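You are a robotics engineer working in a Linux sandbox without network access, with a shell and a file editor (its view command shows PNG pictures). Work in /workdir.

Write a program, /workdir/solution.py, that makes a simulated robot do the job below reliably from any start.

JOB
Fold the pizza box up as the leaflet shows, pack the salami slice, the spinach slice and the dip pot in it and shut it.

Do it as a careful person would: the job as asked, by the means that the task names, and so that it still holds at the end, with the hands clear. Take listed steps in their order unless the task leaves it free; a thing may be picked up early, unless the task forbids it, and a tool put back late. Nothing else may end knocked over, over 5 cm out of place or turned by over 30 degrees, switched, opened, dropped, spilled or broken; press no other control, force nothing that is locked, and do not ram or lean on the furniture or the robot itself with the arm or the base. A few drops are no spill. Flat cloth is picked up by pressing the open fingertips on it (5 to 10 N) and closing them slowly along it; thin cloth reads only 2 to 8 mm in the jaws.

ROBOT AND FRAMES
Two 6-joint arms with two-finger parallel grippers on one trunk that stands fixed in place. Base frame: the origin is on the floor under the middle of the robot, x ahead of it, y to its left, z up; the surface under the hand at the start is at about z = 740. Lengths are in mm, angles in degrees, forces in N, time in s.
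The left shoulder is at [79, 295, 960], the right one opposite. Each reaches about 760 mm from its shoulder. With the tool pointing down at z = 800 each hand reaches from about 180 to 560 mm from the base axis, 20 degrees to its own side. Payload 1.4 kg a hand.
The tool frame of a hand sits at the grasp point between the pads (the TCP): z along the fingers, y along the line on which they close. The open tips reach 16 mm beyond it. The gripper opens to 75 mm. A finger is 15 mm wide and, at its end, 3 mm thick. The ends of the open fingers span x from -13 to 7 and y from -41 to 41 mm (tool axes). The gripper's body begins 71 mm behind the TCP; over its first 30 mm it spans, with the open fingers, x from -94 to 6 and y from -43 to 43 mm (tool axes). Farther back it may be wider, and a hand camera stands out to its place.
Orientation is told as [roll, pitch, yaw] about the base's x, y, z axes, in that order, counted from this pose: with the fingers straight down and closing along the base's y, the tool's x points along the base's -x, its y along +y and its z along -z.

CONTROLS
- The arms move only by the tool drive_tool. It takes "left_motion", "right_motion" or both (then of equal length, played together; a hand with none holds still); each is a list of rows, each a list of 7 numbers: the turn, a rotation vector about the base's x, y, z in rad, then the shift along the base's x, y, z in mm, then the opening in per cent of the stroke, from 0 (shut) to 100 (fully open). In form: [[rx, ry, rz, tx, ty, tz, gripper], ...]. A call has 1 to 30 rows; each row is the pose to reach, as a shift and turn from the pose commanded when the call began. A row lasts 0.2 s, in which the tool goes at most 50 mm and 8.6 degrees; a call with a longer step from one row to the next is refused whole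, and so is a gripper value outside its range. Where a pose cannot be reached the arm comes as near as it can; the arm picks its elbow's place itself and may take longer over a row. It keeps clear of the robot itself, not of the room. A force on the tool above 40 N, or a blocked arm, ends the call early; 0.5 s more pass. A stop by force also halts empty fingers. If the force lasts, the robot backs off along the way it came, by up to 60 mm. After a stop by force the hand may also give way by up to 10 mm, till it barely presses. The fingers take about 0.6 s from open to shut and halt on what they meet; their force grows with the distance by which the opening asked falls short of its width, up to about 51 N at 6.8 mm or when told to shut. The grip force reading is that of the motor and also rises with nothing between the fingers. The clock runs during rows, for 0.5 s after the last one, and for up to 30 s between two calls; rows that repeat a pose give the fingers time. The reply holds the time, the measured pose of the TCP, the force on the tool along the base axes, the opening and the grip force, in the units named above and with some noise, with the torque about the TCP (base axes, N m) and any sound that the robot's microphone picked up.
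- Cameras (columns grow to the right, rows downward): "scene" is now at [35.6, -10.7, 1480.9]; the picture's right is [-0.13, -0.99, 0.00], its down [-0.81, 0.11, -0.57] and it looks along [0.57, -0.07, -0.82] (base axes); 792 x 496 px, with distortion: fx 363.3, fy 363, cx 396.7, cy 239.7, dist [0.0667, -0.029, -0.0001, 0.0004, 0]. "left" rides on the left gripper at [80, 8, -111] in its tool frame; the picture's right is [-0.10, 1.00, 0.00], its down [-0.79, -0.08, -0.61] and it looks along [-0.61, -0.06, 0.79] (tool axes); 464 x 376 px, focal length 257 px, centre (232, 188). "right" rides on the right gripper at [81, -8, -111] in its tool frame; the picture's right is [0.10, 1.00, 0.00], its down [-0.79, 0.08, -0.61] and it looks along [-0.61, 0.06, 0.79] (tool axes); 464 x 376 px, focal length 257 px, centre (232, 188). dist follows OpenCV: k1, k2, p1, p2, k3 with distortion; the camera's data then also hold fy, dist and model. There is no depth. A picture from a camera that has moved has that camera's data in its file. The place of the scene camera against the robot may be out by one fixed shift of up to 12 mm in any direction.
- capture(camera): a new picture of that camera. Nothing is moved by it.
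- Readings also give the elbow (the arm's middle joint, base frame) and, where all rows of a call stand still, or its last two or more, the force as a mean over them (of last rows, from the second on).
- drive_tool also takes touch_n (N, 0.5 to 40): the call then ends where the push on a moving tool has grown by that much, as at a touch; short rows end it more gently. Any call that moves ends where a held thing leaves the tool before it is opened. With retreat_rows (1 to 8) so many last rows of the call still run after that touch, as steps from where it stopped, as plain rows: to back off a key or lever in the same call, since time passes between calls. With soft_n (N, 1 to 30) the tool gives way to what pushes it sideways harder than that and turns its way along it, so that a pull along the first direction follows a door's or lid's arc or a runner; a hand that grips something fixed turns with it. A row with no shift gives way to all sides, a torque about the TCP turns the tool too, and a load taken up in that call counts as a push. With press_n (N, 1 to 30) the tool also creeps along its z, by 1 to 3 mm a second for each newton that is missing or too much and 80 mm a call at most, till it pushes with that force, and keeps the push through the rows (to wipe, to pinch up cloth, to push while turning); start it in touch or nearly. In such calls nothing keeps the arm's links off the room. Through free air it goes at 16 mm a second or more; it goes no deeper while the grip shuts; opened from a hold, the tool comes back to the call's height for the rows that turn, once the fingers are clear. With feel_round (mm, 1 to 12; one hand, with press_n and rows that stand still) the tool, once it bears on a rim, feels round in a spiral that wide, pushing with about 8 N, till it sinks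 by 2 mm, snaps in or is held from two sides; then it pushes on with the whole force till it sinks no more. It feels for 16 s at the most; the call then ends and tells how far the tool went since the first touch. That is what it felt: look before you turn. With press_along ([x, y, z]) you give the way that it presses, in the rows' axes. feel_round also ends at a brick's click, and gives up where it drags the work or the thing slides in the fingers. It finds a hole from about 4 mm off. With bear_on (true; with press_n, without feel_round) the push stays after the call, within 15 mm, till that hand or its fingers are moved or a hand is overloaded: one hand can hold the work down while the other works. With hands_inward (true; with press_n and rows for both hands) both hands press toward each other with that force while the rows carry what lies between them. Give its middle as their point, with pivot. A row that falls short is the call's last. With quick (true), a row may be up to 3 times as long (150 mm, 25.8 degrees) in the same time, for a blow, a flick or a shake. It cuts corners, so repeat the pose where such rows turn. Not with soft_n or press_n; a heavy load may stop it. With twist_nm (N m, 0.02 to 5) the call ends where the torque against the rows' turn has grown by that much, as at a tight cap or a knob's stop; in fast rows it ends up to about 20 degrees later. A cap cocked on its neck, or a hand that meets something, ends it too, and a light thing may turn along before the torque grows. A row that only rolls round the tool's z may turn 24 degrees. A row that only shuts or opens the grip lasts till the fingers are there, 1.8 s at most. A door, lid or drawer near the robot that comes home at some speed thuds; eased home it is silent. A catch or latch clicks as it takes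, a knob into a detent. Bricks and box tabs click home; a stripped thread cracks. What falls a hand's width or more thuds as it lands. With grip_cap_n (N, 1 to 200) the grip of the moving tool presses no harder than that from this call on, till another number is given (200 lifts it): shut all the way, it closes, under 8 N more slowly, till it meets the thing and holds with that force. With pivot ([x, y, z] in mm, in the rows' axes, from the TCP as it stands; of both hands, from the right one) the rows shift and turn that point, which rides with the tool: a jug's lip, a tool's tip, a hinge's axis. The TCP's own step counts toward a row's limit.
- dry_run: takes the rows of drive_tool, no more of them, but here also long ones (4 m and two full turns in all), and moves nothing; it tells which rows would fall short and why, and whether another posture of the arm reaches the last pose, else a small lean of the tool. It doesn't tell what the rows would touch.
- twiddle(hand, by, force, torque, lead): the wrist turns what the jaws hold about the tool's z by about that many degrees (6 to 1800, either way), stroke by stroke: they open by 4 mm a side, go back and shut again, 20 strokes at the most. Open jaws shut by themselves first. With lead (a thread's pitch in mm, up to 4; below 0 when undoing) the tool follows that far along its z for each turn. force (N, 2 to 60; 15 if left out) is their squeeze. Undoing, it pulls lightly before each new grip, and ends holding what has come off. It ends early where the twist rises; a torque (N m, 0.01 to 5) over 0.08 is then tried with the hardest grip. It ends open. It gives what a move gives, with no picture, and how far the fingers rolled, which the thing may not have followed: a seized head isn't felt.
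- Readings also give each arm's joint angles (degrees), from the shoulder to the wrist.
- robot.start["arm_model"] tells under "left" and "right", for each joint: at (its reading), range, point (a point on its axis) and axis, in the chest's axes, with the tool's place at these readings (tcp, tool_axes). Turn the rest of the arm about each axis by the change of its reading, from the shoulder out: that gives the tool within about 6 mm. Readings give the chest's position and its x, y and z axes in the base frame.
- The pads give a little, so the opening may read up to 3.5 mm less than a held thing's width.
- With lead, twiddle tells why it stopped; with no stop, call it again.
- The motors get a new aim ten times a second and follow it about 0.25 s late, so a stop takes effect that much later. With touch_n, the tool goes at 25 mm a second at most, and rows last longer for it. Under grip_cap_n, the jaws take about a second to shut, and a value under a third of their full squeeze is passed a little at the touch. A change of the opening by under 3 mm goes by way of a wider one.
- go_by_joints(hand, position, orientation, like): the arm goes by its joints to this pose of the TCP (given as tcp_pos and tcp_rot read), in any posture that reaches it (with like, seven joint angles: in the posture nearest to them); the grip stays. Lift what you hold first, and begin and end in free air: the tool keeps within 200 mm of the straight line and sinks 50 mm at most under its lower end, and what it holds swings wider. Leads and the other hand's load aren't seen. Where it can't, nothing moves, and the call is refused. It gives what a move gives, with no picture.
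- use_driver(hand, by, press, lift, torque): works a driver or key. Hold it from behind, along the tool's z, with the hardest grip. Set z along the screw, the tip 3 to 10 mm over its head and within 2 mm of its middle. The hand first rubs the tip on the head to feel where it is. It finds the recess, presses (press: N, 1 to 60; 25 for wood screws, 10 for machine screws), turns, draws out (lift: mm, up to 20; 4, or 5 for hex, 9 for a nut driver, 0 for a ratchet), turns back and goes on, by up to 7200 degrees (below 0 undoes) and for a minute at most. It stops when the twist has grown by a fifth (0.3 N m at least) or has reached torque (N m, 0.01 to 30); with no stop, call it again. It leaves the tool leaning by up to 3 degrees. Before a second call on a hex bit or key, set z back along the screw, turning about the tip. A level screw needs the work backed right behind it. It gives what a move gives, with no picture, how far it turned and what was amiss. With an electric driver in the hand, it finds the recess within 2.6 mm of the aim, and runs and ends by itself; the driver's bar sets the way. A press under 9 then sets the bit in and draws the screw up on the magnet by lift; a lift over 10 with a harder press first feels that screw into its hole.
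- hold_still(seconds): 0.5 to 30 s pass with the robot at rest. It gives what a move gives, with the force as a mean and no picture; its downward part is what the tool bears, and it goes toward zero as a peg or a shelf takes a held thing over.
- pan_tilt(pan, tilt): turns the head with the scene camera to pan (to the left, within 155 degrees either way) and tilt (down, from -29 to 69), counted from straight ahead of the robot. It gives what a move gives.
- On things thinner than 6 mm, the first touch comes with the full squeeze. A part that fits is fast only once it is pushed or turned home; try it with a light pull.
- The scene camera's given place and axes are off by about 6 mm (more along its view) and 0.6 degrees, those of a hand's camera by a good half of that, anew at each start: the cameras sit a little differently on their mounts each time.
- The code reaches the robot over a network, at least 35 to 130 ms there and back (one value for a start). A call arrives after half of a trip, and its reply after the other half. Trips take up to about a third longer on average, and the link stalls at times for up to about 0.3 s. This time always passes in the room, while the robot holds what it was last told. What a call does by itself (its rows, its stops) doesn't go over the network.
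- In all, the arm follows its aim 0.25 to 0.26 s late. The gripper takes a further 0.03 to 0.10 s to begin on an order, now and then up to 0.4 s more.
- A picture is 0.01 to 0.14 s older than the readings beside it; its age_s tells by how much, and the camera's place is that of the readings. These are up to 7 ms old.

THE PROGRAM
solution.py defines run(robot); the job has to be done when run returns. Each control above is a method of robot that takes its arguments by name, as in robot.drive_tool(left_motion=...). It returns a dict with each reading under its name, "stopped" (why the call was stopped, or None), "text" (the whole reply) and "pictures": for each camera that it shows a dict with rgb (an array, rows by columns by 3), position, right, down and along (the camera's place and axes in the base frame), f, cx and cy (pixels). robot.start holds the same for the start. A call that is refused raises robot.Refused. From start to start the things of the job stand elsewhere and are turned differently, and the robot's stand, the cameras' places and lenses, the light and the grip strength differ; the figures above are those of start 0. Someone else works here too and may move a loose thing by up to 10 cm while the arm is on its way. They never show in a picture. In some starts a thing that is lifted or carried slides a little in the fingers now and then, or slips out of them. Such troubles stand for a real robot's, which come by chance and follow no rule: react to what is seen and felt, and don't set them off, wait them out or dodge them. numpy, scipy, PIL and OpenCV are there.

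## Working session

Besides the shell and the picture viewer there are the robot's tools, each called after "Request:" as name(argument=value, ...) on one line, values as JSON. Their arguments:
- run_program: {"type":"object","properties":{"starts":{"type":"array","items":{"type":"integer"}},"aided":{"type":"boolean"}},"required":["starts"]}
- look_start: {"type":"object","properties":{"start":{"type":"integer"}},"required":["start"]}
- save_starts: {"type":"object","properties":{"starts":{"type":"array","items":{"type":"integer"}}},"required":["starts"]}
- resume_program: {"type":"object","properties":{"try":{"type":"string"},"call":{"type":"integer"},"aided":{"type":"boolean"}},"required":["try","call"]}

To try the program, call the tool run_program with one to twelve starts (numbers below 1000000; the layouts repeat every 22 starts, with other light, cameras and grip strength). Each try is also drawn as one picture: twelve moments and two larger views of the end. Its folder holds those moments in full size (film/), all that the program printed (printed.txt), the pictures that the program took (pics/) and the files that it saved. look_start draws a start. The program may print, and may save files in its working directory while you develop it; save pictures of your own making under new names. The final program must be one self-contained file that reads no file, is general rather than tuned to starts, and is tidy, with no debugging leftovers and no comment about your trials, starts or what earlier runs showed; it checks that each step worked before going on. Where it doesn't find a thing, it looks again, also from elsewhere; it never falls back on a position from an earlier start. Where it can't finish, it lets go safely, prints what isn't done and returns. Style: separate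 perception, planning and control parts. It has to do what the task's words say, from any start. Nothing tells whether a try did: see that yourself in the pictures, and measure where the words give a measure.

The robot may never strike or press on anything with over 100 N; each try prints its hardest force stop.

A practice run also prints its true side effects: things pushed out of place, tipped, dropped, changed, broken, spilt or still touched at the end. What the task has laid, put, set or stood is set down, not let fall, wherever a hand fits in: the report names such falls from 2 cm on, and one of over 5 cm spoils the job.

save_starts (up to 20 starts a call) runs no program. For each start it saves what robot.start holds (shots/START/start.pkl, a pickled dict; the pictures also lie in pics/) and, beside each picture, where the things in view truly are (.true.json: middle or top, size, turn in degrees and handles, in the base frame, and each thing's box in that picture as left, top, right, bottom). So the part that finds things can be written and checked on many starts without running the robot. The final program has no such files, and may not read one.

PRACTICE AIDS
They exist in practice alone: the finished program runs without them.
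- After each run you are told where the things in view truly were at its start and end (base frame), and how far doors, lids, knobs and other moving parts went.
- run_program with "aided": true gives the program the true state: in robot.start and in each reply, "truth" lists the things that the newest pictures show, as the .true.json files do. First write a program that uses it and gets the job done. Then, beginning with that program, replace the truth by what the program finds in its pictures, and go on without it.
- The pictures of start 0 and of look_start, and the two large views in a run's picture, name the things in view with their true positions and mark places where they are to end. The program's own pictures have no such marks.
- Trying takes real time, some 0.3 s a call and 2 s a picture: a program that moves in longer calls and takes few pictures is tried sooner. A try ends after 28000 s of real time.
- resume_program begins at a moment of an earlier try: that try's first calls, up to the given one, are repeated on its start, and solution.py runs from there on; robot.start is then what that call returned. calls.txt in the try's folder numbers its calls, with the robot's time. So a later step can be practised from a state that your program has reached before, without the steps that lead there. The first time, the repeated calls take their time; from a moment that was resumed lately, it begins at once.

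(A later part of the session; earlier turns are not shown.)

```bash
cd /workdir; sed -n 294,546p src/c_plan.py
```

```text
        axes = frame(X * sind(self.tilt) - backward(slope) * cosd(self.tilt), backward(slope - 90))
        corner = lid_crease(wall) + backward(wall) + off * backward(wall - 90)
        return Key(corner + axes @ [9, 0, 10], axes, 0, -forward * Y - down * UP)

    def outline(self):
        return [self.hover, *self.push[1::4], self.press, self.press.idle(60)]


class Tuck:
    """The hand first keeps the box from sliding ahead. Then the back of a finger bends the lid's flap in
    by its edge, takes that edge down behind the front wall by friction, and stays there as a shoehorn."""

    HINGE, BENT, LOW = lid_crease(90), 174.0, -1.0

    def __init__(self, facing, tilt, slide):
        self.wall, self.slide = Flap("front wall", facing, tilt, 0), slide
        self.stop = Key(np.array([0, -103, 38.0]), turn(X, 46) @ self.wall.upright, 0)
        self.come = [self.stop.moved([0, -40, 60]), self.stop.moved([0, -12, 0])]
        self.horn = self.key(self.BENT, self.LOW, 24)
        self.leave = [self.horn.moved(-by * self.horn.axes[:, 2]) for by in (0, 45, 90)]

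    def key(self, distance, rise, lean, push=0.0):
        """The finger's back at the flap's edge, which lies that far from the lid's hinge and rises by that angle."""
        axes, outward = turn(X, lean) @ self.wall.upright, backward(180 - rise)
        edge = self.HINGE + distance * outward + self.slide * X
        return Key(edge + 15 * axes[:, 2] - 7 * backward(lean), axes, 36, -push * outward, self.wall.inner)

    def bend(self, lid, flap):
        """From before the edge of the flap, with the two creases at these angles, down into the box."""
        _, back, up = PANELS["lid"].length * backward(90 + lid) + PANELS["lid flap"].length * backward(90 + lid + flap)
        distance, rise = np.hypot(back, up), atand(up, -back)
        return [self.key(distance + 30, rise, 8),
                *sweep(self.key, [(distance + 16, rise, 8, 0), (distance, rise, 8, 0), (self.BENT + 4, rise, 10, 2),
                                  (self.BENT, self.LOW, 24, 2.5)], 8)]

    def outline(self):
        return [self.stop, self.bend(57, 57)[0], self.horn, self.leave[-1]]


def box_distance(points, low, high):
    outside = np.maximum(low - points, points - high)
    return np.linalg.norm(np.maximum(outside, 0), axis=-1) + np.minimum(outside.max(-1), 0)


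def clearance(middles, radii, obstacles):
    """The least distance from each set of balls to obstacles given as rows of x, y, z and radius."""
    if not len(obstacles):
        return np.full(middles.shape[:-2], np.inf)
    distances = (cdist(middles.reshape(-1, 3), obstacles[:, :3]) - obstacles[:, 3]).min(1)
    return (distances.reshape(middles.shape[:-1]) - radii).min(-1)


def obstacles_of(middles, radii=0.0):
    return np.concatenate([middles, (middles[..., 0] * 0 + radii)[..., None]], -1).reshape(-1, 4)


def postures(arm, keys, where):
    """Joint angles, motor aims and gaps for keys given in the frame `where` (or in each of many frames)."""
    q = arm.joints(where[..., None, :, :] @ np.array([key.tip() for key in keys]))
    forces = np.array([key.force for key in keys]) @ np.swapaxes(where[..., :3, :3], -1, -2)
    return q, arm.aim(q, forces, carry(where, [key.point for key in keys])), np.array([key.gap for key in keys])


def bulk(arm, q, aim, gap):
    """The arm's balls where it is, and where the robot's own collision check takes it to be."""
    return np.stack([arm.balls(q, gap), IDEAL_ARMS[arm.name].balls(aim, np.minimum(gap + 20, STROKE))])


class Room:
    """What the arms and the box have to keep clear of. Loose things are blocks: their underside's pose and their size."""

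    LENGTH = 1190.0

    def __init__(self):
        self.leaflet = self.corner = self.depth = None
        self.things, self.underfoot = {}, None

    def furnish(self, corner, leaflet, board):
        """The work keeps within LENGTH of the wall at the table's right end, and before the backs of the leaflet and the board."""
        self.corner, self.leaflet, self.things["board"] = corner, leaflet, (board, BOARD)
        backs = np.vstack([carry(leaflet, grid([-210, 210], [190], [0])), carry(board, rectangle(BOARD, 0, 5)[0])])
        self.depth = carry(invert(corner), backs)[:, 1].max() + 10

    def around(self, name):
        """The room as it is for a hand that comes down on this thing, to which the board is just raised ground."""
        room = copy.copy(self)
        room.things = {other: self.things[other] for other in FOODS if other in self.things and other != name}
        room.underfoot = self.things["board"][0]
        return room

    def height(self, points):
        if self.underfoot is None:
            return points[..., 2] - TABLE
        over_board = (np.abs(carry(invert(self.underfoot), points)[..., :2]) < BOARD[:2] / 2 + 20).all(-1)
        return points[..., 2] - TABLE - BOARD[2] * over_board

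    @staticmethod
    def trunk(points):
        distance = box_distance(points, *BEAM)
        for arm in ARMS.values():
            distance = np.minimum(distance, box_distance(points, arm.base - [10, 10, 70], arm.base + 10) - 45)
        return distance

    def fixtures(self, points):
        """The distance to the walls, to the loose things, and to the leaflet as a wedge behind its foot."""
        if self.leaflet is None:
            return np.inf
        x, y, z = np.moveaxis(carry(invert(self.leaflet), points), -1, 0)
        faces = np.stack([z * LEAFLET_FACE[1] - y * LEAFLET_FACE[2], z - 265, np.abs(x) - 210], -1)
        within = -box_distance(carry(invert(self.corner), points)[..., :2], [-self.LENGTH, -np.inf], [10, self.depth])
        distance = np.minimum(box_distance(faces, -np.inf, 0), within)
        for where, size in self.things.values():
            distance = np.minimum(distance, box_distance(carry(invert(where), points), -size / [2, 2, 1], size / [2, 2, 1]))
        return distance

    def margin(self, arm, q, aim, gap, others=()):
        """The least of the joints' slack in degrees and half the clearance in mm, for each posture."""
        margins = np.minimum(arm.slack(aim), arm.slack(q - arm.offsets))
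        some = margins > 0
        if some.any():
            both = bulk(arm, q[some], aim[some], np.broadcast_to(gap, some.shape)[some])
            clear = np.minimum(self.trunk(both).min(0), self.fixtures(both[0]) - 6) - arm.radii
            clear[:, 6:] = np.minimum(clear[:, 6:], (self.height(both[0]) - arm.radii)[:, 6:] * 2)
            clear = np.minimum(clear.min(-1), clearance(both, arm.radii, others).min(0) - 3)
            margins[some] = np.minimum(margins[some], clear / 2)
        return margins

    def margins(self, hand, keys, places, others=()):
        """The margin at each key, for each of the frames in which the keys may be given."""
        return self.margin(ARMS[hand], *postures(ARMS[hand], keys, places), others)

    def rate(self, hand, keys, places, others=()):
        """The margin along a way, for each of the frames in which it may be given."""
        arm = ARMS[hand]
        margins = arm.slack(arm.joints(places[:, None] @ np.array([key.tip() for key in keys]))).min(-1)
        some = margins > 0
        if some.any():
            q, aim, gaps = postures(arm, keys, places[some])
            smooth = np.abs(np.diff(q[..., 5], axis=-1)).max(-1, initial=0) < 120
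            margins[some] = np.where(smooth, self.margin(arm, q, aim, gaps, others).min(-1), -50)
        return margins

    def space(self, cloud, needs, places):
        """How far, at each place, the box's points keep from what is about, and `needs` lie on the table."""
        points = carry(places, cloud)
        free = np.minimum(self.fixtures(points), self.trunk(points) + 6 * (cloud[:, 2] < 54))
        free = np.minimum(free, carry(invert(self.corner), points)[..., 1] + 110)
        return np.minimum(free.min(-1), carry(invert(self.corner) @ places, needs)[..., 1].min(-1))

    def route(self, arm, start, goal, gap, others):
        """A way by the joints through free air, above the table's things and clear of `others`."""
        def margins(q):
            over = (arm.balls(q, gap)[..., 2] - TABLE - 45 - arm.radii).min(-1)
            return np.minimum(self.margin(arm, q, arm.aim(q), gap, others), over / 2)

        def fill(corners):
            legs = []
            for a, b in zip(corners, corners[1:]):
                tips = arm.forward(np.linspace(a, b, 9))
                way = np.linalg.norm(np.diff(tips[:, :3, 3], axis=0), axis=1).max() * 8
                spin = np.linalg.norm(to_vector(tips[1:, :3, :3] @ np.swapaxes(tips[:-1, :3, :3], 1, 2)), axis=1).max() * 8
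                legs.append(np.linspace(a, b, int(max(way / 30, spin / 7)) + 2)[1:])
            return np.vstack(legs)

        def raised(q, by):
            return q + np.array([0, -0.6, -0.4, min(1, (80 - q[3]) / by), 0, 0]) * by

        enough = min(8, margins(np.array([start, goal])).min() - 0.5)
        middle = (start + goal) / 2
        detours = [[], [raised(middle, 10)], [raised(start, 12), raised(goal, 12)],
                   [raised(start, 30), raised(goal, 30)], [raised(start, 15), PARKED, raised(goal, 15)]]
        dice = np.random.default_rng(0)
        detours += [[raised(middle, 20) + dice.normal(0, 20, 6)] for _ in range(60)]
        best = (-np.inf, None)
        for detour in detours:
            way = fill([start, *detour, goal])
            best = max(best, (margins(way).min(), way), key=lambda pair: pair[0])
            if best[0] >= enough:
                break
        return best[1]


PARKED = np.array([0, -20, 100, 70, 90, 0.0])
AMPLE, GOOD, ENOUGH = 10.0, 4.0, 1.5
BEARING = np.array([(-60, -70, 0), (60, -70, 0), (-60, 70, 0), (60, 70, 0), (0, 250, 0.0)])


@dataclass
class Option:
    """One way to do a step: the hand, its move, some keys that outline it, and how unwelcome it is."""
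    hand: str
    move: object
    keys: list
    cost: float = 0.0
    holds: tuple = ()
    margin: float = -np.inf

    def score(self, margin=None):
        margin = self.margin if margin is None else margin
        return np.clip(margin, -10, AMPLE) - self.cost - 10 * (margin < GOOD) - 20 * (margin < ENOUGH)


@dataclass
class Task:
    """All ways to do a step. Each help is a choice of keys for the other hand, with the part of the move's
    outline during which it is there. The box takes up `cloud`, and `needs` have to lie on the table.
    `check` gives a further margin for an option and a place of the box."""
    options: list
    cloud: np.ndarray
    helps: list = ()
    needs: np.ndarray = field(default_factory=BEARING.copy)
    check: object = None


def cloud_of(*boxes):
    return np.unique((np.vstack([box.cloud() for box in boxes]) / 2).round() * 2, axis=0)


def standing(*boxes):
    """Points on those parts of the box that stand up from the table, in the box frame."""
    points = cloud_of(*boxes)
    return points[points[:, 2] > 12]


def hand_room(hand, keys, points, first=6):
    """How far the hand, from its ball number `first` on, keeps from points at each key."""
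    shape = ARMS[hand].shape[first:]
    middles = np.array([carry(key.tip(), shape[:, :3] + key.gap * shape[:, 4:] * Y) for key in keys])
    return clearance(middles, shape[:, 3], obstacles_of(points))


def clear_of(points, keys):
    return [key for key, room in zip(keys, hand_room("left", keys, points, 0)) if room > 12]


def floor_holds(force, rows, *boxes):
    """Ways for shut fingertips to press on the box's floor, clear of its walls."""
    return clear_of(standing(*boxes), [
        Key(spot, pointing(heading, tilt, roll), 0, -force * UP) for spot in grid((-50, 0, 50), rows, [CARD])
        for heading in range(0, 360, 45) for tilt in (8, 20, 32, 44) for roll in (-90, -45, 0, 45, 90, 180)])


def options_for(moves, walls=()):
    """Either hand's options from pairs of a move and its cost, leaving out those that touch the walls."""
    options = [Option(hand, move, move.outline(), cost) for move, cost in moves for hand in HANDS]
    return [option for option in options if not len(walls) or hand_room(option.hand, option.keys, walls).min() > 4]


def flap_task(box, name):
    stiff = name.endswith("side")
    slides = [0] if name == "inner wall" else (-50, 0, 50) if stiff else (-25, 0, 25)
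    moves = [(Flap(name, facing, tilt, slide, lean), abs(tilt) * 0.4 + abs(slide) * 0.05 + (40 - lean) * 0.4)
             for facing in (1, -1) for tilt in (-16, -8, 0, 8, 16) for slide in slides for lean in (40, 30)[:2 - stiff]]
```

```bash
cd /workdir; cat src/e_job.py
```

```text
# =====================================================================================
# The job
# =====================================================================================

@dataclass
class Step:
    """A step of the job: how it is planned and done, the rest angles that it should leave,
    and the least that will do for the sum of the first `counted` of them."""
    title: str
    plan: object
    act: object
    leaves: dict
    least: float = 0.0
    attempts: int = 6
    counted: int = 1


class Job:
    SURVEY = {"left": [(40, -5, 90, 83, 90, 0), (28, 14, 76, 82, 97, -90), (42, 14, 76, 82, 97, 85), (48, 28, 52, 80, 90, 0)],
              "right": [(55, 12, 75, 82, 90, 0), (48, 25, 48, 80, 90, 0), (42, 32, 53, 82, 85, -70), (20, 22, 64, 80, 90, 0)]}

    def __init__(self, robot):
        self.tracker, self.room = Tracker(), Room()
        self.hands = Hands(robot, self.tracker, self.room)
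        self.packed, self.drawn, self.lid_height = {}, False, np.inf
        self.steps = [
            *(self.flap_step(f"{side} side", 152, 85, 79) for side in HANDS),
            self.flap_step("inner wall", 0, 18, 13),
            *(self.ear_step(f"{side} front ear", 144, 78) for side in HANDS),
            Step("roll the front wall", roll_task, self.roll_front, {"front wall": 89, "wall top": 80, "inner wall": 100}, 82, 4),
            *(self.ear_step(f"{side} back ear", 148, 82) for side in HANDS),
            self.flap_step("lid flap", 108, 58, 48),
            *(self.flap_step(f"{side} lid wing", 160, 88, 83) for side in HANDS),
            Step("raise the lid", raise_task, self.raise_lid, {"back wall": 38, "lid": 34}, 27),
        ]

    @property
    def box(self):
        return self.tracker.box

    def flap_step(self, name, last, rest, least):
        return Step(f"fold the {name}", lambda box: flap_task(box, name),
                    lambda option: self.fold_flap(option, name, last), {name: rest}, least, 16)

    def ear_step(self, name, last, least):
        return Step(f"fold the {name}", lambda box: ear_task(box, name, last + 6 * (box.angles[name] > 70)),
                    self.fold_ear, {name: least + 5}, least)

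    def run(self):
        unfinished = "find the things on the table"
        try:
            self.survey()
            while self.steps:
                unfinished = self.steps[0].title
                self.fold(self.steps[0])
                self.steps.pop(0)
            while len(self.packed) < len(FOODS):
                name = min(set(FOODS) - set(self.packed), key=lambda name: remoteness(self.room.things[name][0][:3, 3]))
                unfinished = f"pack the {name}"
                self.persist(9, lambda: self.pack(name))
            unfinished = "shut the lid"
            self.persist(4, self.shut)
            print("The box is folded, packed and shut.")
        except Trouble as trouble:
            print(f"Not done: {unfinished}, and what comes after it ({trouble}).")
            self.hands.withdraw()
        with contextlib.suppress(Trouble):
            self.hands.park(*HANDS)

    def persist(self, attempts, attempt):
        """Repeats an attempt till it reports success, freeing the hands after each mishap."""
        reason = "it did not hold"
        for _ in range(attempts):
            try:
                if attempt():
                    return
            except Impasse:
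                raise
            except Trouble as trouble:
                reason = trouble
                self.hands.withdraw()
        raise Trouble(reason)

    # ----- looking round

    def survey(self):
        """Finds the box and what stands about it, and learns the errors of the arms from these views."""
        views = []
        for swing in (0, 12, -8):
            for hand in HANDS:
                self.hands.park(other_hand(hand))
                for q in self.SURVEY[hand]:
                    self.hands.travel(hand, np.add(q, [swing, 0, 0, 0, 0, 0]), STROKE)
                    views.append(self.hands.snap(hand))
                if hand not in self.tracker.mounts:
                    self.tracker.find_mount(views[-4:])
            if len(self.tracker.find(views[-8:])) >= 5:
                corner, leaflet, board = find_fixtures([self.tracker.prepare(view) for view in views], self.box)
                if leaflet is not None and board is not None:
                    break
        else:
            raise Trouble("the box, the leaflet or the board was not found")
        self.room.furnish(corner, leaflet, board)
        self.tracker.leaflet = leaflet
        for name in FOODS:
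            self.note_food(name, find_food(views, name, board, 200, self.support))
        for name in FOODS:
            self.locate(name)

    def support(self, where):
        """How high above the table a thing lies at a place."""
        for frame_, size in ((self.box.where, np.array([160, 170, CARD])), self.room.things["board"]):
            if (np.abs((invert(frame_) @ where)[:2, 3]) < size[:2] / 2 + 12).all():
                return size[2]
        return 0.0

    def note_food(self, name, where):
        if where is not None:
            self.room.things.pop(name, None)
            self.packed.pop(name, None)
            inside = invert(self.box.where) @ where
            if np.abs(inside[:2, 3]).max() < 80:
                self.packed[name] = inside
            else:
                self.room.things[name] = (where, FOODS[name])
        return where is not None

    def locate(self, name):
        """Looks for a food where it was last seen, then about the box and the board."""
        board = self.room.things["board"]
        last = self.box.where @ self.packed[name] if name in self.packed else self.room.things.get(name, board)[0]
        for around in (last, self.box.where, board[0]):
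            for views in self.hands.looks(around[:3, 3], 3):
                if self.note_food(name, find_food(views, name, around, 200, self.support)):
                    return
        raise Trouble(f"the {name} was not found")

    # ----- bringing the box within reach

    def arrange(self, task, later=()):
        """The best option for a task, after sliding the box to a better place if need be; None if there is none."""
        for _ in range(4 * bool(task.options)):
            option = choose(self.room, task, self.box.where)
            fits = self.room.space(task.cloud, task.needs, self.box.where) > 2
            if fits and option.margin >= GOOD:
                return option
            margin, goal = find_station(self.room, self.box, task, [plan() for plan in later])
            if fits and option.margin > max(ENOUGH, margin - 2):
                return option
            if margin < ENOUGH:
                break
            self.slide_box(goal)
        return None

    def slide_box(self, goal):
        hands, start = self.hands, self.box.where
        hand, key, path = plan_slide(self.room, self.box, goal)
        if len(path) < 2:
            raise Trouble("the box cannot be moved")
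        hands.park(other_hand(hand))
        loose = key.but(squeeze=0)
        hands.approach(hand, loose.idle(70), loose.idle(0 if key.squeeze else 8))
        hands.do(hand, [key.but(gap=12, squeeze=0), key, key, key] if key.squeeze else key.touchdown())
        keys = [key.placed(invert(start) @ place) for place in path]
        drag = -0.5 * key.force[2] * unit(keys[-1].point - key.point + 1e-6 * X)
        end = keys[-1].but(squeeze=0)
        hands.do(hand, [*(each.but(force=each.force + drag) for each in keys + keys[-1:] * 3), end, end.idle(), end.idle(4), end.idle(70)], 15)
        self.tracker.expect(replace(self.box, where=path[-1]))
        hands.measure()

    # ----- folding

    def fold(self, step):
        """Does a step, and does it again till its creases are seen to rest where they should."""
        def later_task(count):
            box = self.box
            for each in self.steps[:count]:
                box = box.folded(each.leaves)
            return lambda: self.steps[count].plan(box)

        def attempt():
            if self.hands.doubted:
                self.hands.measure()
            option = self.arrange(step.plan(self.box), [later_task(count) for count in range(1, min(3, len(self.steps)))])
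            if not option:
                raise Impasse("there is no place for the box at which the hands can do it")
            try:
                self.hands.park(option.hand if option.holds else other_hand(option.hand))
                step.act(option)
                self.tracker.expect(self.box.folded(step.leaves))
            except Trouble as trouble:
                print(f"Trying to {step.title}: {trouble}.")
                self.hands.withdraw()
            self.hands.measure(*step.leaves)
            return sum(self.box.angles[name] for name in list(step.leaves)[:step.counted]) >= step.least

        self.persist(step.attempts, attempt)
        if "front wall" in step.leaves:
            self.tracker.lock(Roll.LATCHED)

    def fold_flap(self, option, name, last):
        """Crimps a panel that lies low; strokes one that stands high enough over, as it springs back by a good third."""
        hands, hand, flap, rest = self.hands, option.hand, option.move, self.box.angles[name]
        low = rest < 27
        hands.approach(hand, flap.hover(), (flap.straddle() if low else flap.reach(rest)).idle(8))
        for keys, grip in flap.crimp() if low else flap.stroke(rest, last + 7 * (rest > 72)):
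            hands.do(hand, keys, grip_cap_n=grip)
        if keys[-1].gap < 30:
            hands.wait(2 + 6 * (rest > 72))
        hands.do(hand, flap.release(keys))

    def fold_ear(self, option):
        hands, hand, ear = self.hands, option.hand, option.move
        hands.hold(other_hand(hand), option.holds[0])
        hands.approach(hand, ear.hover(), ear.reach()[0].idle(26))
        hands.do(hand, ear.reach(), 15)
        hands.grip(hand, 0)
        if hands.gap(hand) < 1:
            raise Trouble("the ear is not in the jaws")
        hands.do(hand, ear.fold(ear.first, ear.last))
        hands.wait(8)
        hands.do(hand, ear.leave(), 15)
        hands.park(hand)
        hands.let_go()

    def roll_front(self, option):
        """Rolls the double wall; the other hand first holds the box, then presses the tabs into their slots."""
        hands, hand, roll = self.hands, option.hand, option.move
        helper, (hold, press) = other_hand(hand), option.holds
        hands.hold(helper, hold)
        hands.approach(hand, *roll.come)
        hands.heard = ""
        hands.do(hand, roll.up, 12)
        hands.do(hand, roll.over, 12)
        for _ in range(6):
            with contextlib.suppress(Trouble):
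                hands.do(hand, roll.seat(hands.gap(hand), hands.tip(hand)[2, 3] - TABLE), 12)
            if hands.gap(hand) < 13 and hands.tip(hand)[2, 3] < TABLE + 22:
                break
        before = hands.tip(hand)[:3, 3]
        hands.let_go()
        shifted = shift((hands.tip(hand)[:3, 3] - before) * [1, 1, 0]) @ self.box.where
        self.tracker.expect(Box(shifted, self.box.angles).folded(Roll.PINCHED))
        hands.approach(helper, press.idle(50), press.idle(8), unsure=4)
        for force in (0, 4, 8, 14, 18, 22, 25, 28):
            if hands.heard.count("click") < 2:
                hands.do(helper, [press.but(force=-force * UP)], 8)
                hands.wait(0.5 + force / 10)
        hands.do(helper, [press.idle(), press.idle(40)], 15)
        hands.park(helper)
        hands.do(hand, roll.leave, 12)

    def raise_lid(self, option):
        hands, hand, move = self.hands, option.hand, option.move
        hands.hold(other_hand(hand), option.holds[0])
        hands.approach(hand, *move.come)
        for keys in (move.lift, move.push, move.leave):
            hands.do(hand, keys, 15)
        hands.let_go()

    def shut(self):
        """True once the lid has been felt to lie level with the walls, and is seen to stay down."""
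        self.lid_height = np.inf
        self.fold(Step("shut the lid", shut_task, self.shut_lid, {"back wall": 87, "lid": 93}, Shut.TUCKED, 5, 2))
        return self.lid_height < 58

    def shut_lid(self, option):
        hands, hand, move = self.hands, option.hand, option.move
        if not option.holds:
            hands.hold(hand, move)
            hands.wait(25)
            self.lid_height = hands.tip(hand)[2, 3] - TABLE
            hands.let_go()
            return
        helper, tuck = other_hand(hand), option.holds[0]
        hands.approach(helper, *tuck.come)
        hands.do(helper, [tuck.stop], 10)
        hands.holding = {helper: tuck.stop.placed(self.box.where)}
        hands.go(hand, move.hover)
        hands.do(hand, move.push, 15)
        hands.holding = {hand: move.push[-1].placed(self.box.where)}
        hands.do(helper, [tuck.stop.moved(-30 * Y), tuck.come[0]], 15)
        self.tracker.expect(Box(self.box.where @ shift(-8 * Y), self.box.angles).folded(Shut.UPRIGHT))
        hands.measure("lid", "lid flap")
        hover, near, *bend = tuck.bend(self.box.angles["lid"], self.box.angles["lid flap"])
        hands.go(helper, hover)
        hands.do(helper, [near], 15)
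        hands.settle(helper, near, self.box.where, 2.5)
        hands.do(helper, bend, 12)
        hands.holding = {helper: tuck.horn.placed(self.box.where)}
        hands.do(hand, move.cross, 15)
        hands.holding = {hand: move.press.placed(self.box.where)}
        hands.do(helper, tuck.leave, 6)
        hands.wait(25)
        hands.let_go()

    # ----- packing

    def pack(self, name):
        """Puts a food into the box; true once it is seen to lie there."""
        hands = self.hands
        if hands.doubted:
            hands.measure()
        self.locate(name)
        if name in self.packed:
            return True
        option = self.arrange(pack_task(self.room, self.box, name, self.packed), [lambda: shut_task(self.box)])
        if not option:
            self.draw_nearer(name)
            return False
        hands.park(other_hand(option.hand))
        self.put_in(option.hand, option.move, name, self.pick(option.hand, option.move, name))
        self.note_food(name, self.box.where @ option.move.slot)
        hands.measure()
        self.locate(name)
        return name in self.packed

    def draw_nearer(self, name):
        """Draws the board a little way toward the robot, once only."""
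        hands, things = self.hands, self.room.things
        hand, keys = plan_drag(self.room, name, obstacles_of(carry(self.box.where, standing(self.box))))
        if self.drawn or not keys:
            raise Trouble(f"the {name} cannot be reached")
        hands.park(other_hand(hand))
        hands.travel(hand, ARMS[hand].joints(keys[0].tip()), keys[0].gap)
        hands.play({hand: keys}, np.eye(4), 10)
        self.drawn = True
        things.update({each: (shift(keys[-1].point - keys[0].point) @ where, size) for each, (where, size) in things.items()})
        hands.measure()

    def pick(self, hand, move, name):
        """Grips a food after a close look, which tells best where it lies between the jaws, and gives that place."""
        hands, where, across = self.hands, self.room.things[name][0], move.grasp.axes[:, 1] * [1, 1, 0]
        hands.travel(hand, ARMS[hand].joints(where @ move.wide.idle(60).tip()), STROKE)
        seen = find_food([self.tracker.prepare(hands.snap(hand))], name, where, 24, self.support)
        if seen is None or apart(seen, where)[0] > 22 or abs(sind(yaw_of(seen) - yaw_of(where))) > 0.2:
            raise Trouble(f"the {name} is not where it was")
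        offset = invert(where) @ seen
        where = where @ pose(turn(UP, (yaw_of(offset) + 90) % 180 - 90), across * (across @ offset[:3, 3]))
        hands.play({hand: [move.wide.idle(28)]}, where)
        hands.settle(hand, move.wide.idle(28), where, 2)
        hands.play({hand: [move.wide] * 2}, where, 8)
        hands.grip(hand, 0, grip_cap_n=14)
        self.check_grip(hand, move)
        return where

    def check_grip(self, hand, move):
        if abs(self.hands.gap(hand) - move.grasp.gap) > 12:
            raise Trouble("the food is not in the jaws")

    def slippage(self, hand, move, name):
        """How far the gripped food is seen to lie along the pads from where it should, in its own frame."""
        meant, along = self.hands.tip(hand) @ invert(move.grasp.tip()), unit(np.cross(move.grasp.axes[:, 1], UP))
        seen = find_food([self.tracker.prepare(self.hands.snap(hand))], name, meant, 24, lambda _: meant[2, 3] - TABLE)
        return NOWHERE if seen is None else along * np.clip(along @ carry(invert(meant), seen[:3, 3]), -25, 25)

    def put_in(self, hand, move, name, source):
        """Sets the gripped food down in the box, or back where it lay if the box has gone."""
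        hands, way = self.hands, move.way(hand, source, self.box.where)
        try:
            hands.play({hand: way}, np.eye(4), 15)
            self.check_grip(hand, move)
            hands.make_sure(hand, load=move.load)
            down = move.down.moved(-move.slot[:3, :3] @ self.slippage(hand, move, name))
            hands.do(hand, [down.idle(move.LIFT), down.idle(62)], 15)
            hands.settle(hand, down.idle(62), self.box.where)
        except Trouble:
            self.check_grip(hand, move)
            reached = np.argmin([apart(key.tip(), hands.tip(hand))[0] for key in way])
            hands.play({hand: way[reached::-1]}, np.eye(4), 15)
            self.set_down(hand, move.grasp, source)
            raise
        self.set_down(hand, down, self.box.where)

    def set_down(self, hand, key, where):
        loose = key.but(gap=key.gap + 8, squeeze=0)
        self.hands.play({hand: [key.idle(8), key.idle(2), *[key.idle(-1)] * 2]}, where, 10)
        self.hands.play({hand: [*[loose] * 4, loose.idle(Carry.LIFT + 10)]}, where, 12)


def run(robot):
    Job(robot).run()
```

```bash
cd /workdir; cat src/d_ctrl.py; cat dev/mk; cat dev/job.py
```

```text
# =====================================================================================
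# Control
# =====================================================================================

FULL_GRIP = 200


class Trouble(Exception):
    """A move or a step did not go as planned."""


class Impasse(Trouble):
    """Another attempt would be of no use."""


class Driver:
    """Turns keys into the robot's rows and keeps track of what each arm was last told."""

    DOWNWARD = np.diag([-1.0, 1, -1])

    def __init__(self, robot):
        self.robot, self.reply, self.heard = robot, robot.start, ""
        self.told = {hand: self.reading(hand) for hand in HANDS}
        self.opening = {hand: min(self.gap(hand), STROKE) for hand in HANDS}
        self.trim, self.adrift = {hand: np.zeros(6) for hand in HANDS}, set()

    def reading(self, hand):
        axes = Rotation.from_euler("xyz", self.reply[hand + "_tcp_rot"], degrees=True).as_matrix()
        return pose(axes @ self.DOWNWARD, self.reply[hand + "_tcp_pos"])

    def read_joints(self, hand):
        return IDEAL_ARMS[hand].joints(self.reading(hand) @ TIP)

    def aim(self, hand):
        return IDEAL_ARMS[hand].joints(self.told[hand] @ TIP)

    def joints(self, hand):
        return ARMS[hand].from_motors(self.read_joints(hand))

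    def tip(self, hand):
        return ARMS[hand].forward(self.joints(hand))

    def gap(self, hand):
        return self.reply[hand + "_finger_gap"]

    def play(self, ways, where, speed=30.0, **options):
        """Moves hands through their keys, given in the frame `where`, by at most `speed` mm a row."""
        aims = {}
        for hand, keys in ways.items():
            arm, keys = ARMS[hand], [key.placed(where) for key in keys]
            aims[hand] = [(arm.aim(arm.joints(key.tip()), key.force, key.point), key.gap - key.squeeze)
                          for key in keys]
        self.follow(aims, speed, **options)

    def settle(self, hand, key, where, within=1.0):
        """In free air, trims the aims until the hand, which friction holds back, stands at the key."""
        arm, goal = ARMS[hand], where @ key.tip()
        for _ in range(4):
            if max(apart(self.tip(hand), goal) / [within, 0.5 * within]) < 1:
                break
            self.trim[hand] = np.clip(self.trim[hand] + arm.joints(goal) - self.joints(hand), -1.5, 1.5)
            self.play({hand: [key]}, where)

    def follow(self, aims, speed=45.0, **options):
        """Moves hands together through their pairs of joint aims and openings."""
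        moments = [{hand: (IDEAL_ARMS[hand].forward(q + self.trim[hand]) @ invert(TIP), max(opening, 0))
                    for hand, (q, opening) in zip(aims, moment)} for moment in zip(*aims.values())]
        while moments:
            rows = self.rows(moments, speed)
            moments = rows[self.send(rows[:30], options):]

    def rows(self, moments, speed):
        rows, before = [], {hand: (self.told[hand], self.opening[hand]) for hand in HANDS}
        for after in moments:
            count = 1 + max(int(max(apart(before[hand][0], after[hand][0]) / [speed, 8])) for hand in after)
            for t in np.arange(1, count + 1) / count:
                rows.append({hand: (between(before[hand][0], after[hand][0], t),
                                    (1 - t) * before[hand][1] + t * after[hand][1]) for hand in after})
            before = after
        return rows

    def send(self, rows, options):
        """Gives the number of rows done. Card that gives way in the jaws ends a call early, which is no harm."""
        motions = {}
        for hand in rows[0]:
            start = self.told[hand]
            motions[hand + "_motion"] = [
                [*np.radians(to_vector(goal[:3, :3] @ start[:3, :3].T)).tolist(), *(goal - start)[:3, 3].tolist(),
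                 float(np.clip(100 * opening / STROKE, 0, 100))] for goal, opening in (row[hand] for row in rows)]
        try:
            self.hear(self.robot.drive_tool(**motions, **options))
        except self.robot.Refused as refusal:
            raise Trouble(f"a move was refused: {refusal}")
        row = re.search(r"row (\d+)", self.reply["stopped"] or "")
        done = min(max(int(row[1]), 1), len(rows)) if row else len(rows)
        for hand, (goal, opening) in rows[done - 1].items():
            self.told[hand], self.opening[hand] = goal, opening
        self.check()
        return done

    def hear(self, reply):
        self.reply = reply
        self.heard += reply["text"]

    def check(self):
        """After a stop, or a row that fell short, the robot counts from about where its hands really are."""
        stopped, short = self.reply["stopped"] or "", [hand for hand in HANDS if f"{hand} hand out of reach" in self.reply["text"]]
        for hand in HANDS if stopped else short:
            self.told[hand] = self.reading(hand)
            self.adrift.add(hand)
        if short or stopped and "left the tool" not in stopped:
            raise Trouble(f"a move ended early: {stopped or 'out of reach'}")

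    def anchor(self, hand):
        """In free air, tells the robot the very pose from which a hand's next rows count."""
        turned = Rotation.from_matrix(self.told[hand][:3, :3] @ self.DOWNWARD).as_euler("xyz", degrees=True)
        with contextlib.suppress(self.robot.Refused):
            self.hear(self.robot.go_by_joints(hand=hand, position=self.told[hand][:3, 3].tolist(), orientation=turned.tolist(),
                                              like=list(self.reply[hand + "_joint angles"])))
            self.adrift.discard(hand)

    def grip(self, hand, opening, **options):
        self.send([{hand: (self.told[hand], opening)}], options)

    def wait(self, seconds):
        self.hear(self.robot.hold_still(seconds=seconds))
        self.check()

    def snap(self, hand):
        picture = self.robot.capture(camera=hand)["pictures"][hand]
        return View(picture, hand, {each: self.read_joints(each) for each in HANDS}, {each: self.gap(each) for each in HANDS})


class Hands(Driver):
    """Moves about the box: free travel, holding it with one hand while the other works, and looking at it."""

    def __init__(self, robot, tracker, room):
        super().__init__(robot)
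        self.tracker, self.room, self.holding, self.unknown = tracker, room, {}, ()
        self.doubted = self.confirmed = False

    def obstacles(self, hand):
        """The other arm and the box, whose creases may have sprung back if they have not been seen since."""
        other, box = other_hand(hand), self.tracker.box
        shapes = [box.sprung(self.unknown, share) for share in np.linspace(0.4, 1, 7)]
        arm = bulk(ARMS[other], self.joints(other), self.aim(other), self.gap(other))
        return np.vstack([obstacles_of(arm, ARMS[other].radii), obstacles_of(carry(box.where, standing(*shapes)), 4)])

    def travel(self, hand, goal, gap):
        arm, self.trim[hand] = ARMS[hand], np.zeros(6)
        way = self.room.route(arm, self.joints(hand), np.asarray(goal, float), gap, self.obstacles(hand))
        self.follow({hand: [(arm.aim(q), gap) for q in [*way, way[-1], way[-1]]]}, grip_cap_n=FULL_GRIP)
        if hand in self.adrift:
            self.anchor(hand)

    def park(self, *hands):
        for hand in hands:
            if np.abs(self.joints(hand) - PARKED).max() > 8:
                self.travel(hand, PARKED, self.opening[hand])

    def go(self, hand, key):
        self.travel(hand, ARMS[hand].joints(self.tracker.box.where @ key.tip()), key.gap)

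    def do(self, hand, keys, speed=30.0, **options):
        """Plays keys given in the box frame, while a holding hand takes up their sideways push."""
        keys = [key.placed(self.tracker.box.where) for key in keys]
        ways = {other: [hold.but(force=hold.force - 0.8 * key.force * [1, 1, 0]) for key in keys]
                for other, hold in self.holding.items()}
        self.play({**ways, hand: keys}, np.eye(4), speed, **options)

    def make_sure(self, hand, unsure=1.5, load=None):
        """Makes sure by a close look, past the points of a load, that the box is still there."""
        view = self.tracker.prepare(self.snap(hand))
        if load is not None:
            view.hide(carry(self.tip(hand), 1.15 * load))
        if not self.tracker.refine(view, unsure) and not self.confirmed:
            self.doubted = True
            raise Trouble("the box is not where it was")

    def approach(self, hand, hover, near=None, unsure=1.5):
        """Goes over the work, looks, and comes to rest near it."""
        self.go(hand, hover)
        self.make_sure(hand, unsure)
        if near:
            self.do(hand, [near], 20)
            self.settle(hand, near, self.tracker.box.where)

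    def hold(self, hand, key):
        self.approach(hand, key.idle(70))
        self.do(hand, [key.idle(10), *key.touchdown()], 15)
        self.holding = {hand: key.placed(self.tracker.box.where)}

    def let_go(self):
        holding, self.holding = self.holding, {}
        for hand, key in holding.items():
            self.play({hand: [key.idle(), key.idle(8), key.idle(70)]}, np.eye(4), 20)

    def withdraw(self):
        """Frees the hands, a holding one last: each eases off, opens and backs out along its fingers."""
        for hand in sorted(HANDS, key=lambda hand: hand in self.holding):
            self.holding.pop(hand, None)
            self.trim[hand] = np.zeros(6)
            for height in (140, 40):
                tip, gap = invert(self.tracker.box.where) @ self.tip(hand), STROKE * (self.gap(hand) > 1)
                keys = [Key(carry(tip, -back * UP), tip[:3, :3], gap) for back in (2, 4, 6, 8, 10, 12, 30, 50, 70, 90)]
                q, aim, gaps = postures(ARMS[hand], keys, self.tracker.box.where)
                keys = keys[:np.cumprod((ARMS[hand].slack(aim) > 1) & (self.room.margin(ARMS[hand], q, aim, gaps) > -4)).sum()]
                if tip[2, 3] < height and keys:
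                    with contextlib.suppress(Trouble):
                        self.do(hand, keys, grip_cap_n=FULL_GRIP)

    def looks(self, target, count):
        """Yields a growing list of views of a point, each from another side."""
        views, free = [], [hand for hand in HANDS if hand not in self.holding]
        for _ in range(count):
            hand, q = viewpoint(self.room, target, views, {each: self.joints(each) for each in free},
                                {each: self.obstacles(each) for each in free})
            self.park(*set(free) - {hand})
            self.travel(hand, q, STROKE)
            views.append(self.tracker.prepare(self.snap(hand)))
            yield views

    def measure(self, *creases):
        """Finds where the box now lies and how far these creases are folded."""
        box, self.unknown = self.tracker.box, creases
        target = carry(box.where, box.cloud(creases or ["floor"]).mean(0) * [0.7, 0.8, 0.7])
        if not any(len(views) > 1 and self.tracker.follow(views[-3:], creases) for views in self.looks(target, 6)):
            raise Trouble("the box cannot be made out")
        self.unknown = ()
        self.confirmed, self.doubted = self.doubted and max(apart(box.where, self.tracker.box.where)) < 5, False
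#!/usr/bin/env python3
"""mk [stop=TEXT] [from=RUN_START/N] [max=N] [x=devfile]"""
import sys,glob,base64,zlib
a=dict(x.split('=') for x in sys.argv[1:]);W='/workdir/'
s=''.join(open(f).read() for f in sorted(glob.glob(W+'src/*.py'))+[W+'dev/tap.py',W+'dev/job.py']+([W+'dev/'+a['x']+'.py'] if 'x' in a else []))
st=None
if 'from' in a:
    r,n=a['from'].split('/');r,i=r.split('_');st=base64.b64encode(zlib.compress(open(f'{W}runs/{int(r):03d}_start{i}/state_{n}.pkl','rb').read())).decode()
open(W+'solution.py','w').write(s+f"\nSTATE={st!r}\nSTOP={a.get('stop')!r}\nMAXN={a.get('max',9999)}\n")
compile(s,'s','exec')
import base64,zlib,time,traceback,builtins
def xyw(W): return '%.0f,%.0f,%.1f'%(*W[:2,3],yaw_of(W)) if W is not None else None
def short(n): return ''.join(w[0] for w in n.split())
def hook(owner,name,after=None,before=None):
    f=owner[name] if isinstance(owner,dict) else getattr(owner,name)
    def g(*a,**k):
        t0=time.process_time()
        if before: before(*a)
        r=f(*a,**k)
        if after: after(r,time.process_time()-t0,*a)
        return r
    owner.__setitem__(name,g) if isinstance(owner,dict) else setattr(owner,name,g)
class Halt(Exception): pass
def main(t):
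    G=globals();G['print']=lambda *a:(t.say('PRINT',*a),builtins.print(*a) if not str(a[0]).startswith('Trying') else 0)
    job=Job(t);h=job.hands;G['JOB']=job
    if STATE:
        S=pickle.loads(zlib.decompress(base64.b64decode(STATE)));t.n=S['n'];t.T={**S['T'],**t.T}
        job.tracker.__dict__.update(S['tracker']);job.tracker.calibrate_arms();job.room.__dict__.update(S['room']);job.packed=S['packed']
        if 'table_edge' in S['room'] and job.room.corner is None: job.room.furnish(on_table(628,-425,-45),job.room.leaflet,job.room.things['board'][0])
        job.steps=job.steps[len(job.steps)-S['left']:];h.told,h.opening,h.trim=S['drv'];h.reply=t.o=S['o'];job.survey=lambda:0
    def save():
        pickle.dump(dict(n=t.n,T=t.T,tracker=job.tracker.__dict__,room=job.room.__dict__,packed=job.packed,left=len(job.steps),drv=(h.told,h.opening,h.trim),
                         o={k:v for k,v in h.reply.items() if k not in('pictures','truth')}),open('state_%d.pkl'%t.n,'wb'))
    persist=job.persist
    def per(n,attempt):
        def att():
            save();title=job.steps[0].title if job.steps else 'pack%d'%len(job.packed);t.say('==',t.n,title,'clock %.0f'%h.reply['clock'])
            if STOP and STOP in title or t.n>MAXN: raise Halt()
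            try: return attempt()
            except Trouble as e: t.say('TROUBLE',e);raise
        return persist(n,att)
    job.persist=per
    Q=[]
    def state(tag,names=()):
        o=[tag,t.n,*Q];Q.clear();b=job.box
        if t.aided and 'pizza box' in t.T: o+=['err',xyw(invert(t.box())@b.where)]+['%s %.0f(%.0f)'%(short(n),b.angles[n],t.T[n]['now']) for n in PANELS if n in t.T and (n in names or abs(b.angles[n]-t.T[n]['now'])>6)]
        else: o+=[xyw(b.where)]+['%s %.0f'%(short(n),b.angles[n]) for n in names]
        t.say(*o)
    hook(G,'fit_outline',lambda r,dt,v,*a:Q.append('%s%d/%d~%d'%(v.hand[0],r[3],r[2],r[0]@r[0])))
    hook(h,'measure',lambda r,dt,*a:state('M',a));hook(Tracker,'refine',lambda r,dt,*a:state('R'))
    def fix(r,dt,*a):
        state('S');T=t.T;o=['FIX',*map(xyw,r)]
        if 'leaflet' in T and r[1] is not None: o+=['err',xyw(invert(on_table(*T['leaflet']['centre'][:2],T['leaflet']['yaw'])@shift([0,-96,0]))@r[1])]
        b=T.get('dark wooden board')
        if b and r[2] is not None: o+=[xyw(invert(on_table(*b['centre'][:2],b['yaw']))@r[2])]
        t.say(*o)
    hook(G,'find_fixtures',fix)
    def food(r,dt,V,n,*a):
        T=t.T.get(n);t.say('F',t.n,n[:3],len(V),xyw(r),*(['err',xyw(invert(on_table(*T['centre'][:2],T['yaw']-90))@r)] if T and r is not None else []))
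    hook(G,'find_food',food)
    hook(job,'arrange',lambda r,dt,*a:r and t.say('A',r.hand,'%.1f'%r.margin,'cost %.1f'%r.cost,'%.0fs'%dt))
    hook(G,'find_station',lambda r,dt,*a:t.say('ST %.1f'%r[0],xyw(r[1])))
    hook(G,'plan_slide',lambda r,dt,*a:t.say('SL',r[0],r[1].point,len(r[2]),xyw(r[2][-1]) if len(r[2]) else ''))
    REC=dict(views=[],calls=[])
    def newview(r,dt,v,p,hand,m,g): v.index=len(REC['views']);REC['views'].append(({k:x for k,x in p.items() if k!='rgb'},hand,m,g,dict(t.T)))
    hook(View,'__init__',newview)
    def rec(kind): return lambda tr,V,a:REC['calls'].append((kind,t.n,copy.deepcopy(tr.__dict__),[v.index for v in (V if kind=='follow' else [V])],a))
    hook(Tracker,'follow',before=rec('follow'));hook(Tracker,'refine',before=rec('refine'))
    hook(G,'find_food',before=lambda V,n,around,span,*a:REC['calls'].append(('food',t.n,copy.deepcopy(job.tracker.__dict__),[v.index for v in V],(n,around,span))))
    if 'extra' in G: extra(t,job)
    try: job.run()
    except Halt: pass
    except Exception: t.say(traceback.format_exc())
    save()
    pickle.dump(REC,open('rec.pkl','wb'))
```

```bash
cd /workdir/dev; cat pm.py; (timeout 500 ./py pm.py 2 > /tmp/m2.txt 2>&1 &) ; timeout 500 ./py pm.py 3 > /tmp/m3.txt 2>&1; sleep 5; cat /tmp/m2.txt /tmp/m3.txt
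```

```text
"""planner mock with oracle perception: python3 pm.py START..."""
from lib import *
import traceback,lib
from k0 import Rt,rpy,Ro,margin as kmargin
class Mock:
    class Refused(Exception): pass
    def __init__(s,st): s.start=dict(st);s.o=dict(st);s.n=0;s.rows=0;s.notes=[]
    def out(s,text=''): s.n+=1;s.o=dict(s.o,text=text,stopped=None);return s.o
    def drive_tool(s,**k):
        for h in HANDS:
            if h+'_motion' in k:
                p,R=np.array(s.o[h+'_tcp_pos']),Rt(s.o[h+'_tcp_rot']);s.o=dict(s.o);rows=np.array(k[h+'_motion']);s.rows+=len(rows)
                P=pose(Ro.from_rotvec(rows[:,:3]).as_matrix()@R,p+rows[:,3:6])@TIP;m=IDEAL_ARMS[h].slack(IDEAL_ARMS[h].joints(P)).min();r=rows[-1]
                if m<0: LINE.append('UNREACH%s%.1f%s'%(h[0],m,'/'.join(f.name for f in traceback.extract_stack()[-7:-3])))
                s.o[h+'_tcp_pos']=list(p+r[3:6]);s.o[h+'_tcp_rot']=list(rpy(Ro.from_rotvec(r[:3]).as_matrix()@R));was=s.o[h+'_finger_gap'];s.o[h+'_finger_gap']=r[6]*.75
                if was==50 and r[6]==0: s.o[h+'_finger_gap']=50
                elif len(rows)==1 and r[6]==0: s.o[h+'_finger_gap']=50 if k.get('grip_cap_n') else 3
        return s.out()
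    def hold_still(s,**k): return s.out('click click')
def say(*a): print(*a,flush=True)
def oracle(i,seed=0):
    T=FIX[i][1];st=pickle.load(open(f'/workdir/shots/{i}/start.pkl','rb'));m=Mock(st);job=Job(m);W=lambda t,h=0,dy=0:on_table(*t['centre'][:2],t['yaw']+dy,h);dice=np.random.default_rng(seed)
    def survey():
        job.tracker.expect(Box(W(T['pizza box'])));job.room.furnish(*FIX[i][0])
        for n in FOODS: job.room.things[n]=(W(T[n],10,-90),FOODS[n])
        job.hands.park(*HANDS)
    class V:
        def __init__(s,h): s.camera=job.hands.tip(h)@shift([80,0,-127])
        def hide(s,p): pass
    done=set()
    def follow(views,names):
        b=job.box
        if len(names)==1 and b.angles[names[0]]>50 and names[0] not in done and 'ear' not in names[0]: done.add(names[0]);b=b.folded({names[0]:36})
        if names==('back wall','lid') and b.angles['lid']<60: b=b.folded({'back wall':33,'lid':30})
        if 'lid flap' not in names or len(names)==1: b=replace(b,where=b.where@on_table(*dice.normal(0,[3,3,1.2]),-TABLE))
        job.tracker.expect(b);return True
    job.survey=survey;job.locate=lambda n:None;job.hands.snap=V;job.tracker.follow=follow;job.tracker.refine=lambda *v:True;job.tracker.prepare=lambda v:v
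    route=job.room.route
    def rt(arm,a,b,gap,others):
        way=route(arm,a,b,gap,others);mm=job.room.margin(arm,way,arm.aim(way),gap,others)
        if mm.min()<-3: LINE.append('ROUTE%.0f(%.0f,%.0f)%s'%(mm.min(),mm[0],mm[-1],'/'.join(f.name for f in traceback.extract_stack()[-4:-2])))
        return way
    job.room.route=rt
    return job,m
FIX=pickle.load(open('/workdir/dev/fix2.pkl','rb'))
lib.find_food=lambda v,n,around,*a:around
lib.print=lambda *a:LINE.append('"%s"'%a)
def watch(name,show):
    f=globals()[name]
    def g(*a,**k):
        t0=time.time();r=f(*a,**k);LINE.append(show(r,a));return r
    setattr(lib,name,g)
LINE=[]
watch('find_station',lambda r,a:'ST%.0f'%r[0]+('' if r[1] is None else '[%d,%d,%d]'%tuple(xyw(r[1]).round())))
watch('plan_slide',lambda r,a:'SL%s%d%s'%(r[0][0],len(r[2]),'p' if r[1].squeeze else ''))
watch('plan_drag',lambda r,a:'DRAG%s%d'%(r[0][0],len(r[1])))
if __name__=='__main__':
  for i in map(int,sys.argv[1:]):
    job,m=oracle(i%22,i);f=job.fold;p=job.pack;t0=time.time()
    def fold(step): LINE.append('|'+''.join(w[0] for w in step.title.split()[2:])+':');f(step)
    def pack(n): LINE.append('|'+n[:3]+':');return p(n)
    job.fold,job.pack=fold,pack;ar=job.arrange
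    def arrange(*a):
        r=ar(*a);LINE.append('%s%.0f'%(r.hand[0],r.margin) if r else 'NONE');return r
    job.arrange=arrange
    try: job.run()
    except Exception: traceback.print_exc()
    say(i,' '.join(LINE).replace('(0s)','').replace('(1s)',''),'calls',m.n,'rows',m.rows,'t',round(time.time()-t0));LINE.clear()
2 |ls: l18 l18 |rs: l19 l19 |iw: r7 |lfe: r16 |rfe: l18 |fw: ST13[330,120,30] SLl9p r12 |lbe: ST8[470,60,40] SLl9p r7 |rbe: l9 |lf: ST15[390,-20,10] SLl9p l12 l12 |llw: l8 l8 |rlw: l17 l17 |l: ST9[410,20,20] SLl9p l9 |sal: r8 |spi: r11 |dip: r7 |l: l10 ROUTE-7(-7,11)looks/park |l: r19 ROUTE-8(-7,12)<genexpr>/looks "The box is folded, packed and shut." calls 294 rows 3580 t 101
3 |ls: l17 l17 |rs: l16 l10 |iw: l4 |lfe: l12 |rfe: l10 |fw: ST13[330,120,30] SLl9p r14 |lbe: ST15[410,40,20] SLl9p l15 |rbe: l9 |lf: l11 l10 |llw: ST8[410,40,10] SLl9p l10 l11 |rlw: l10 l11 |l: ST6[410,140,30] SLl9p l4 ROUTE-4(-3,11)<genexpr>/looks |sal: ST7[410,60,140] SLl9p l7 |dip: r13 |spi: ST10[430,60,160] SLl9p l15 |l: r9 ROUTE-9(-9,11)looks/park |l: l20 ROUTE-4(-4,8)<genexpr>/looks "The box is folded, packed and shut." calls 309 rows 3734 t 107
```

```bash
cd /workdir/dev; ./mk; (nohup ./py pm.py 19 17 20 21 12 14 18 > /tmp/m4.txt 2>&1 &)
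```

```text
(no output)
```

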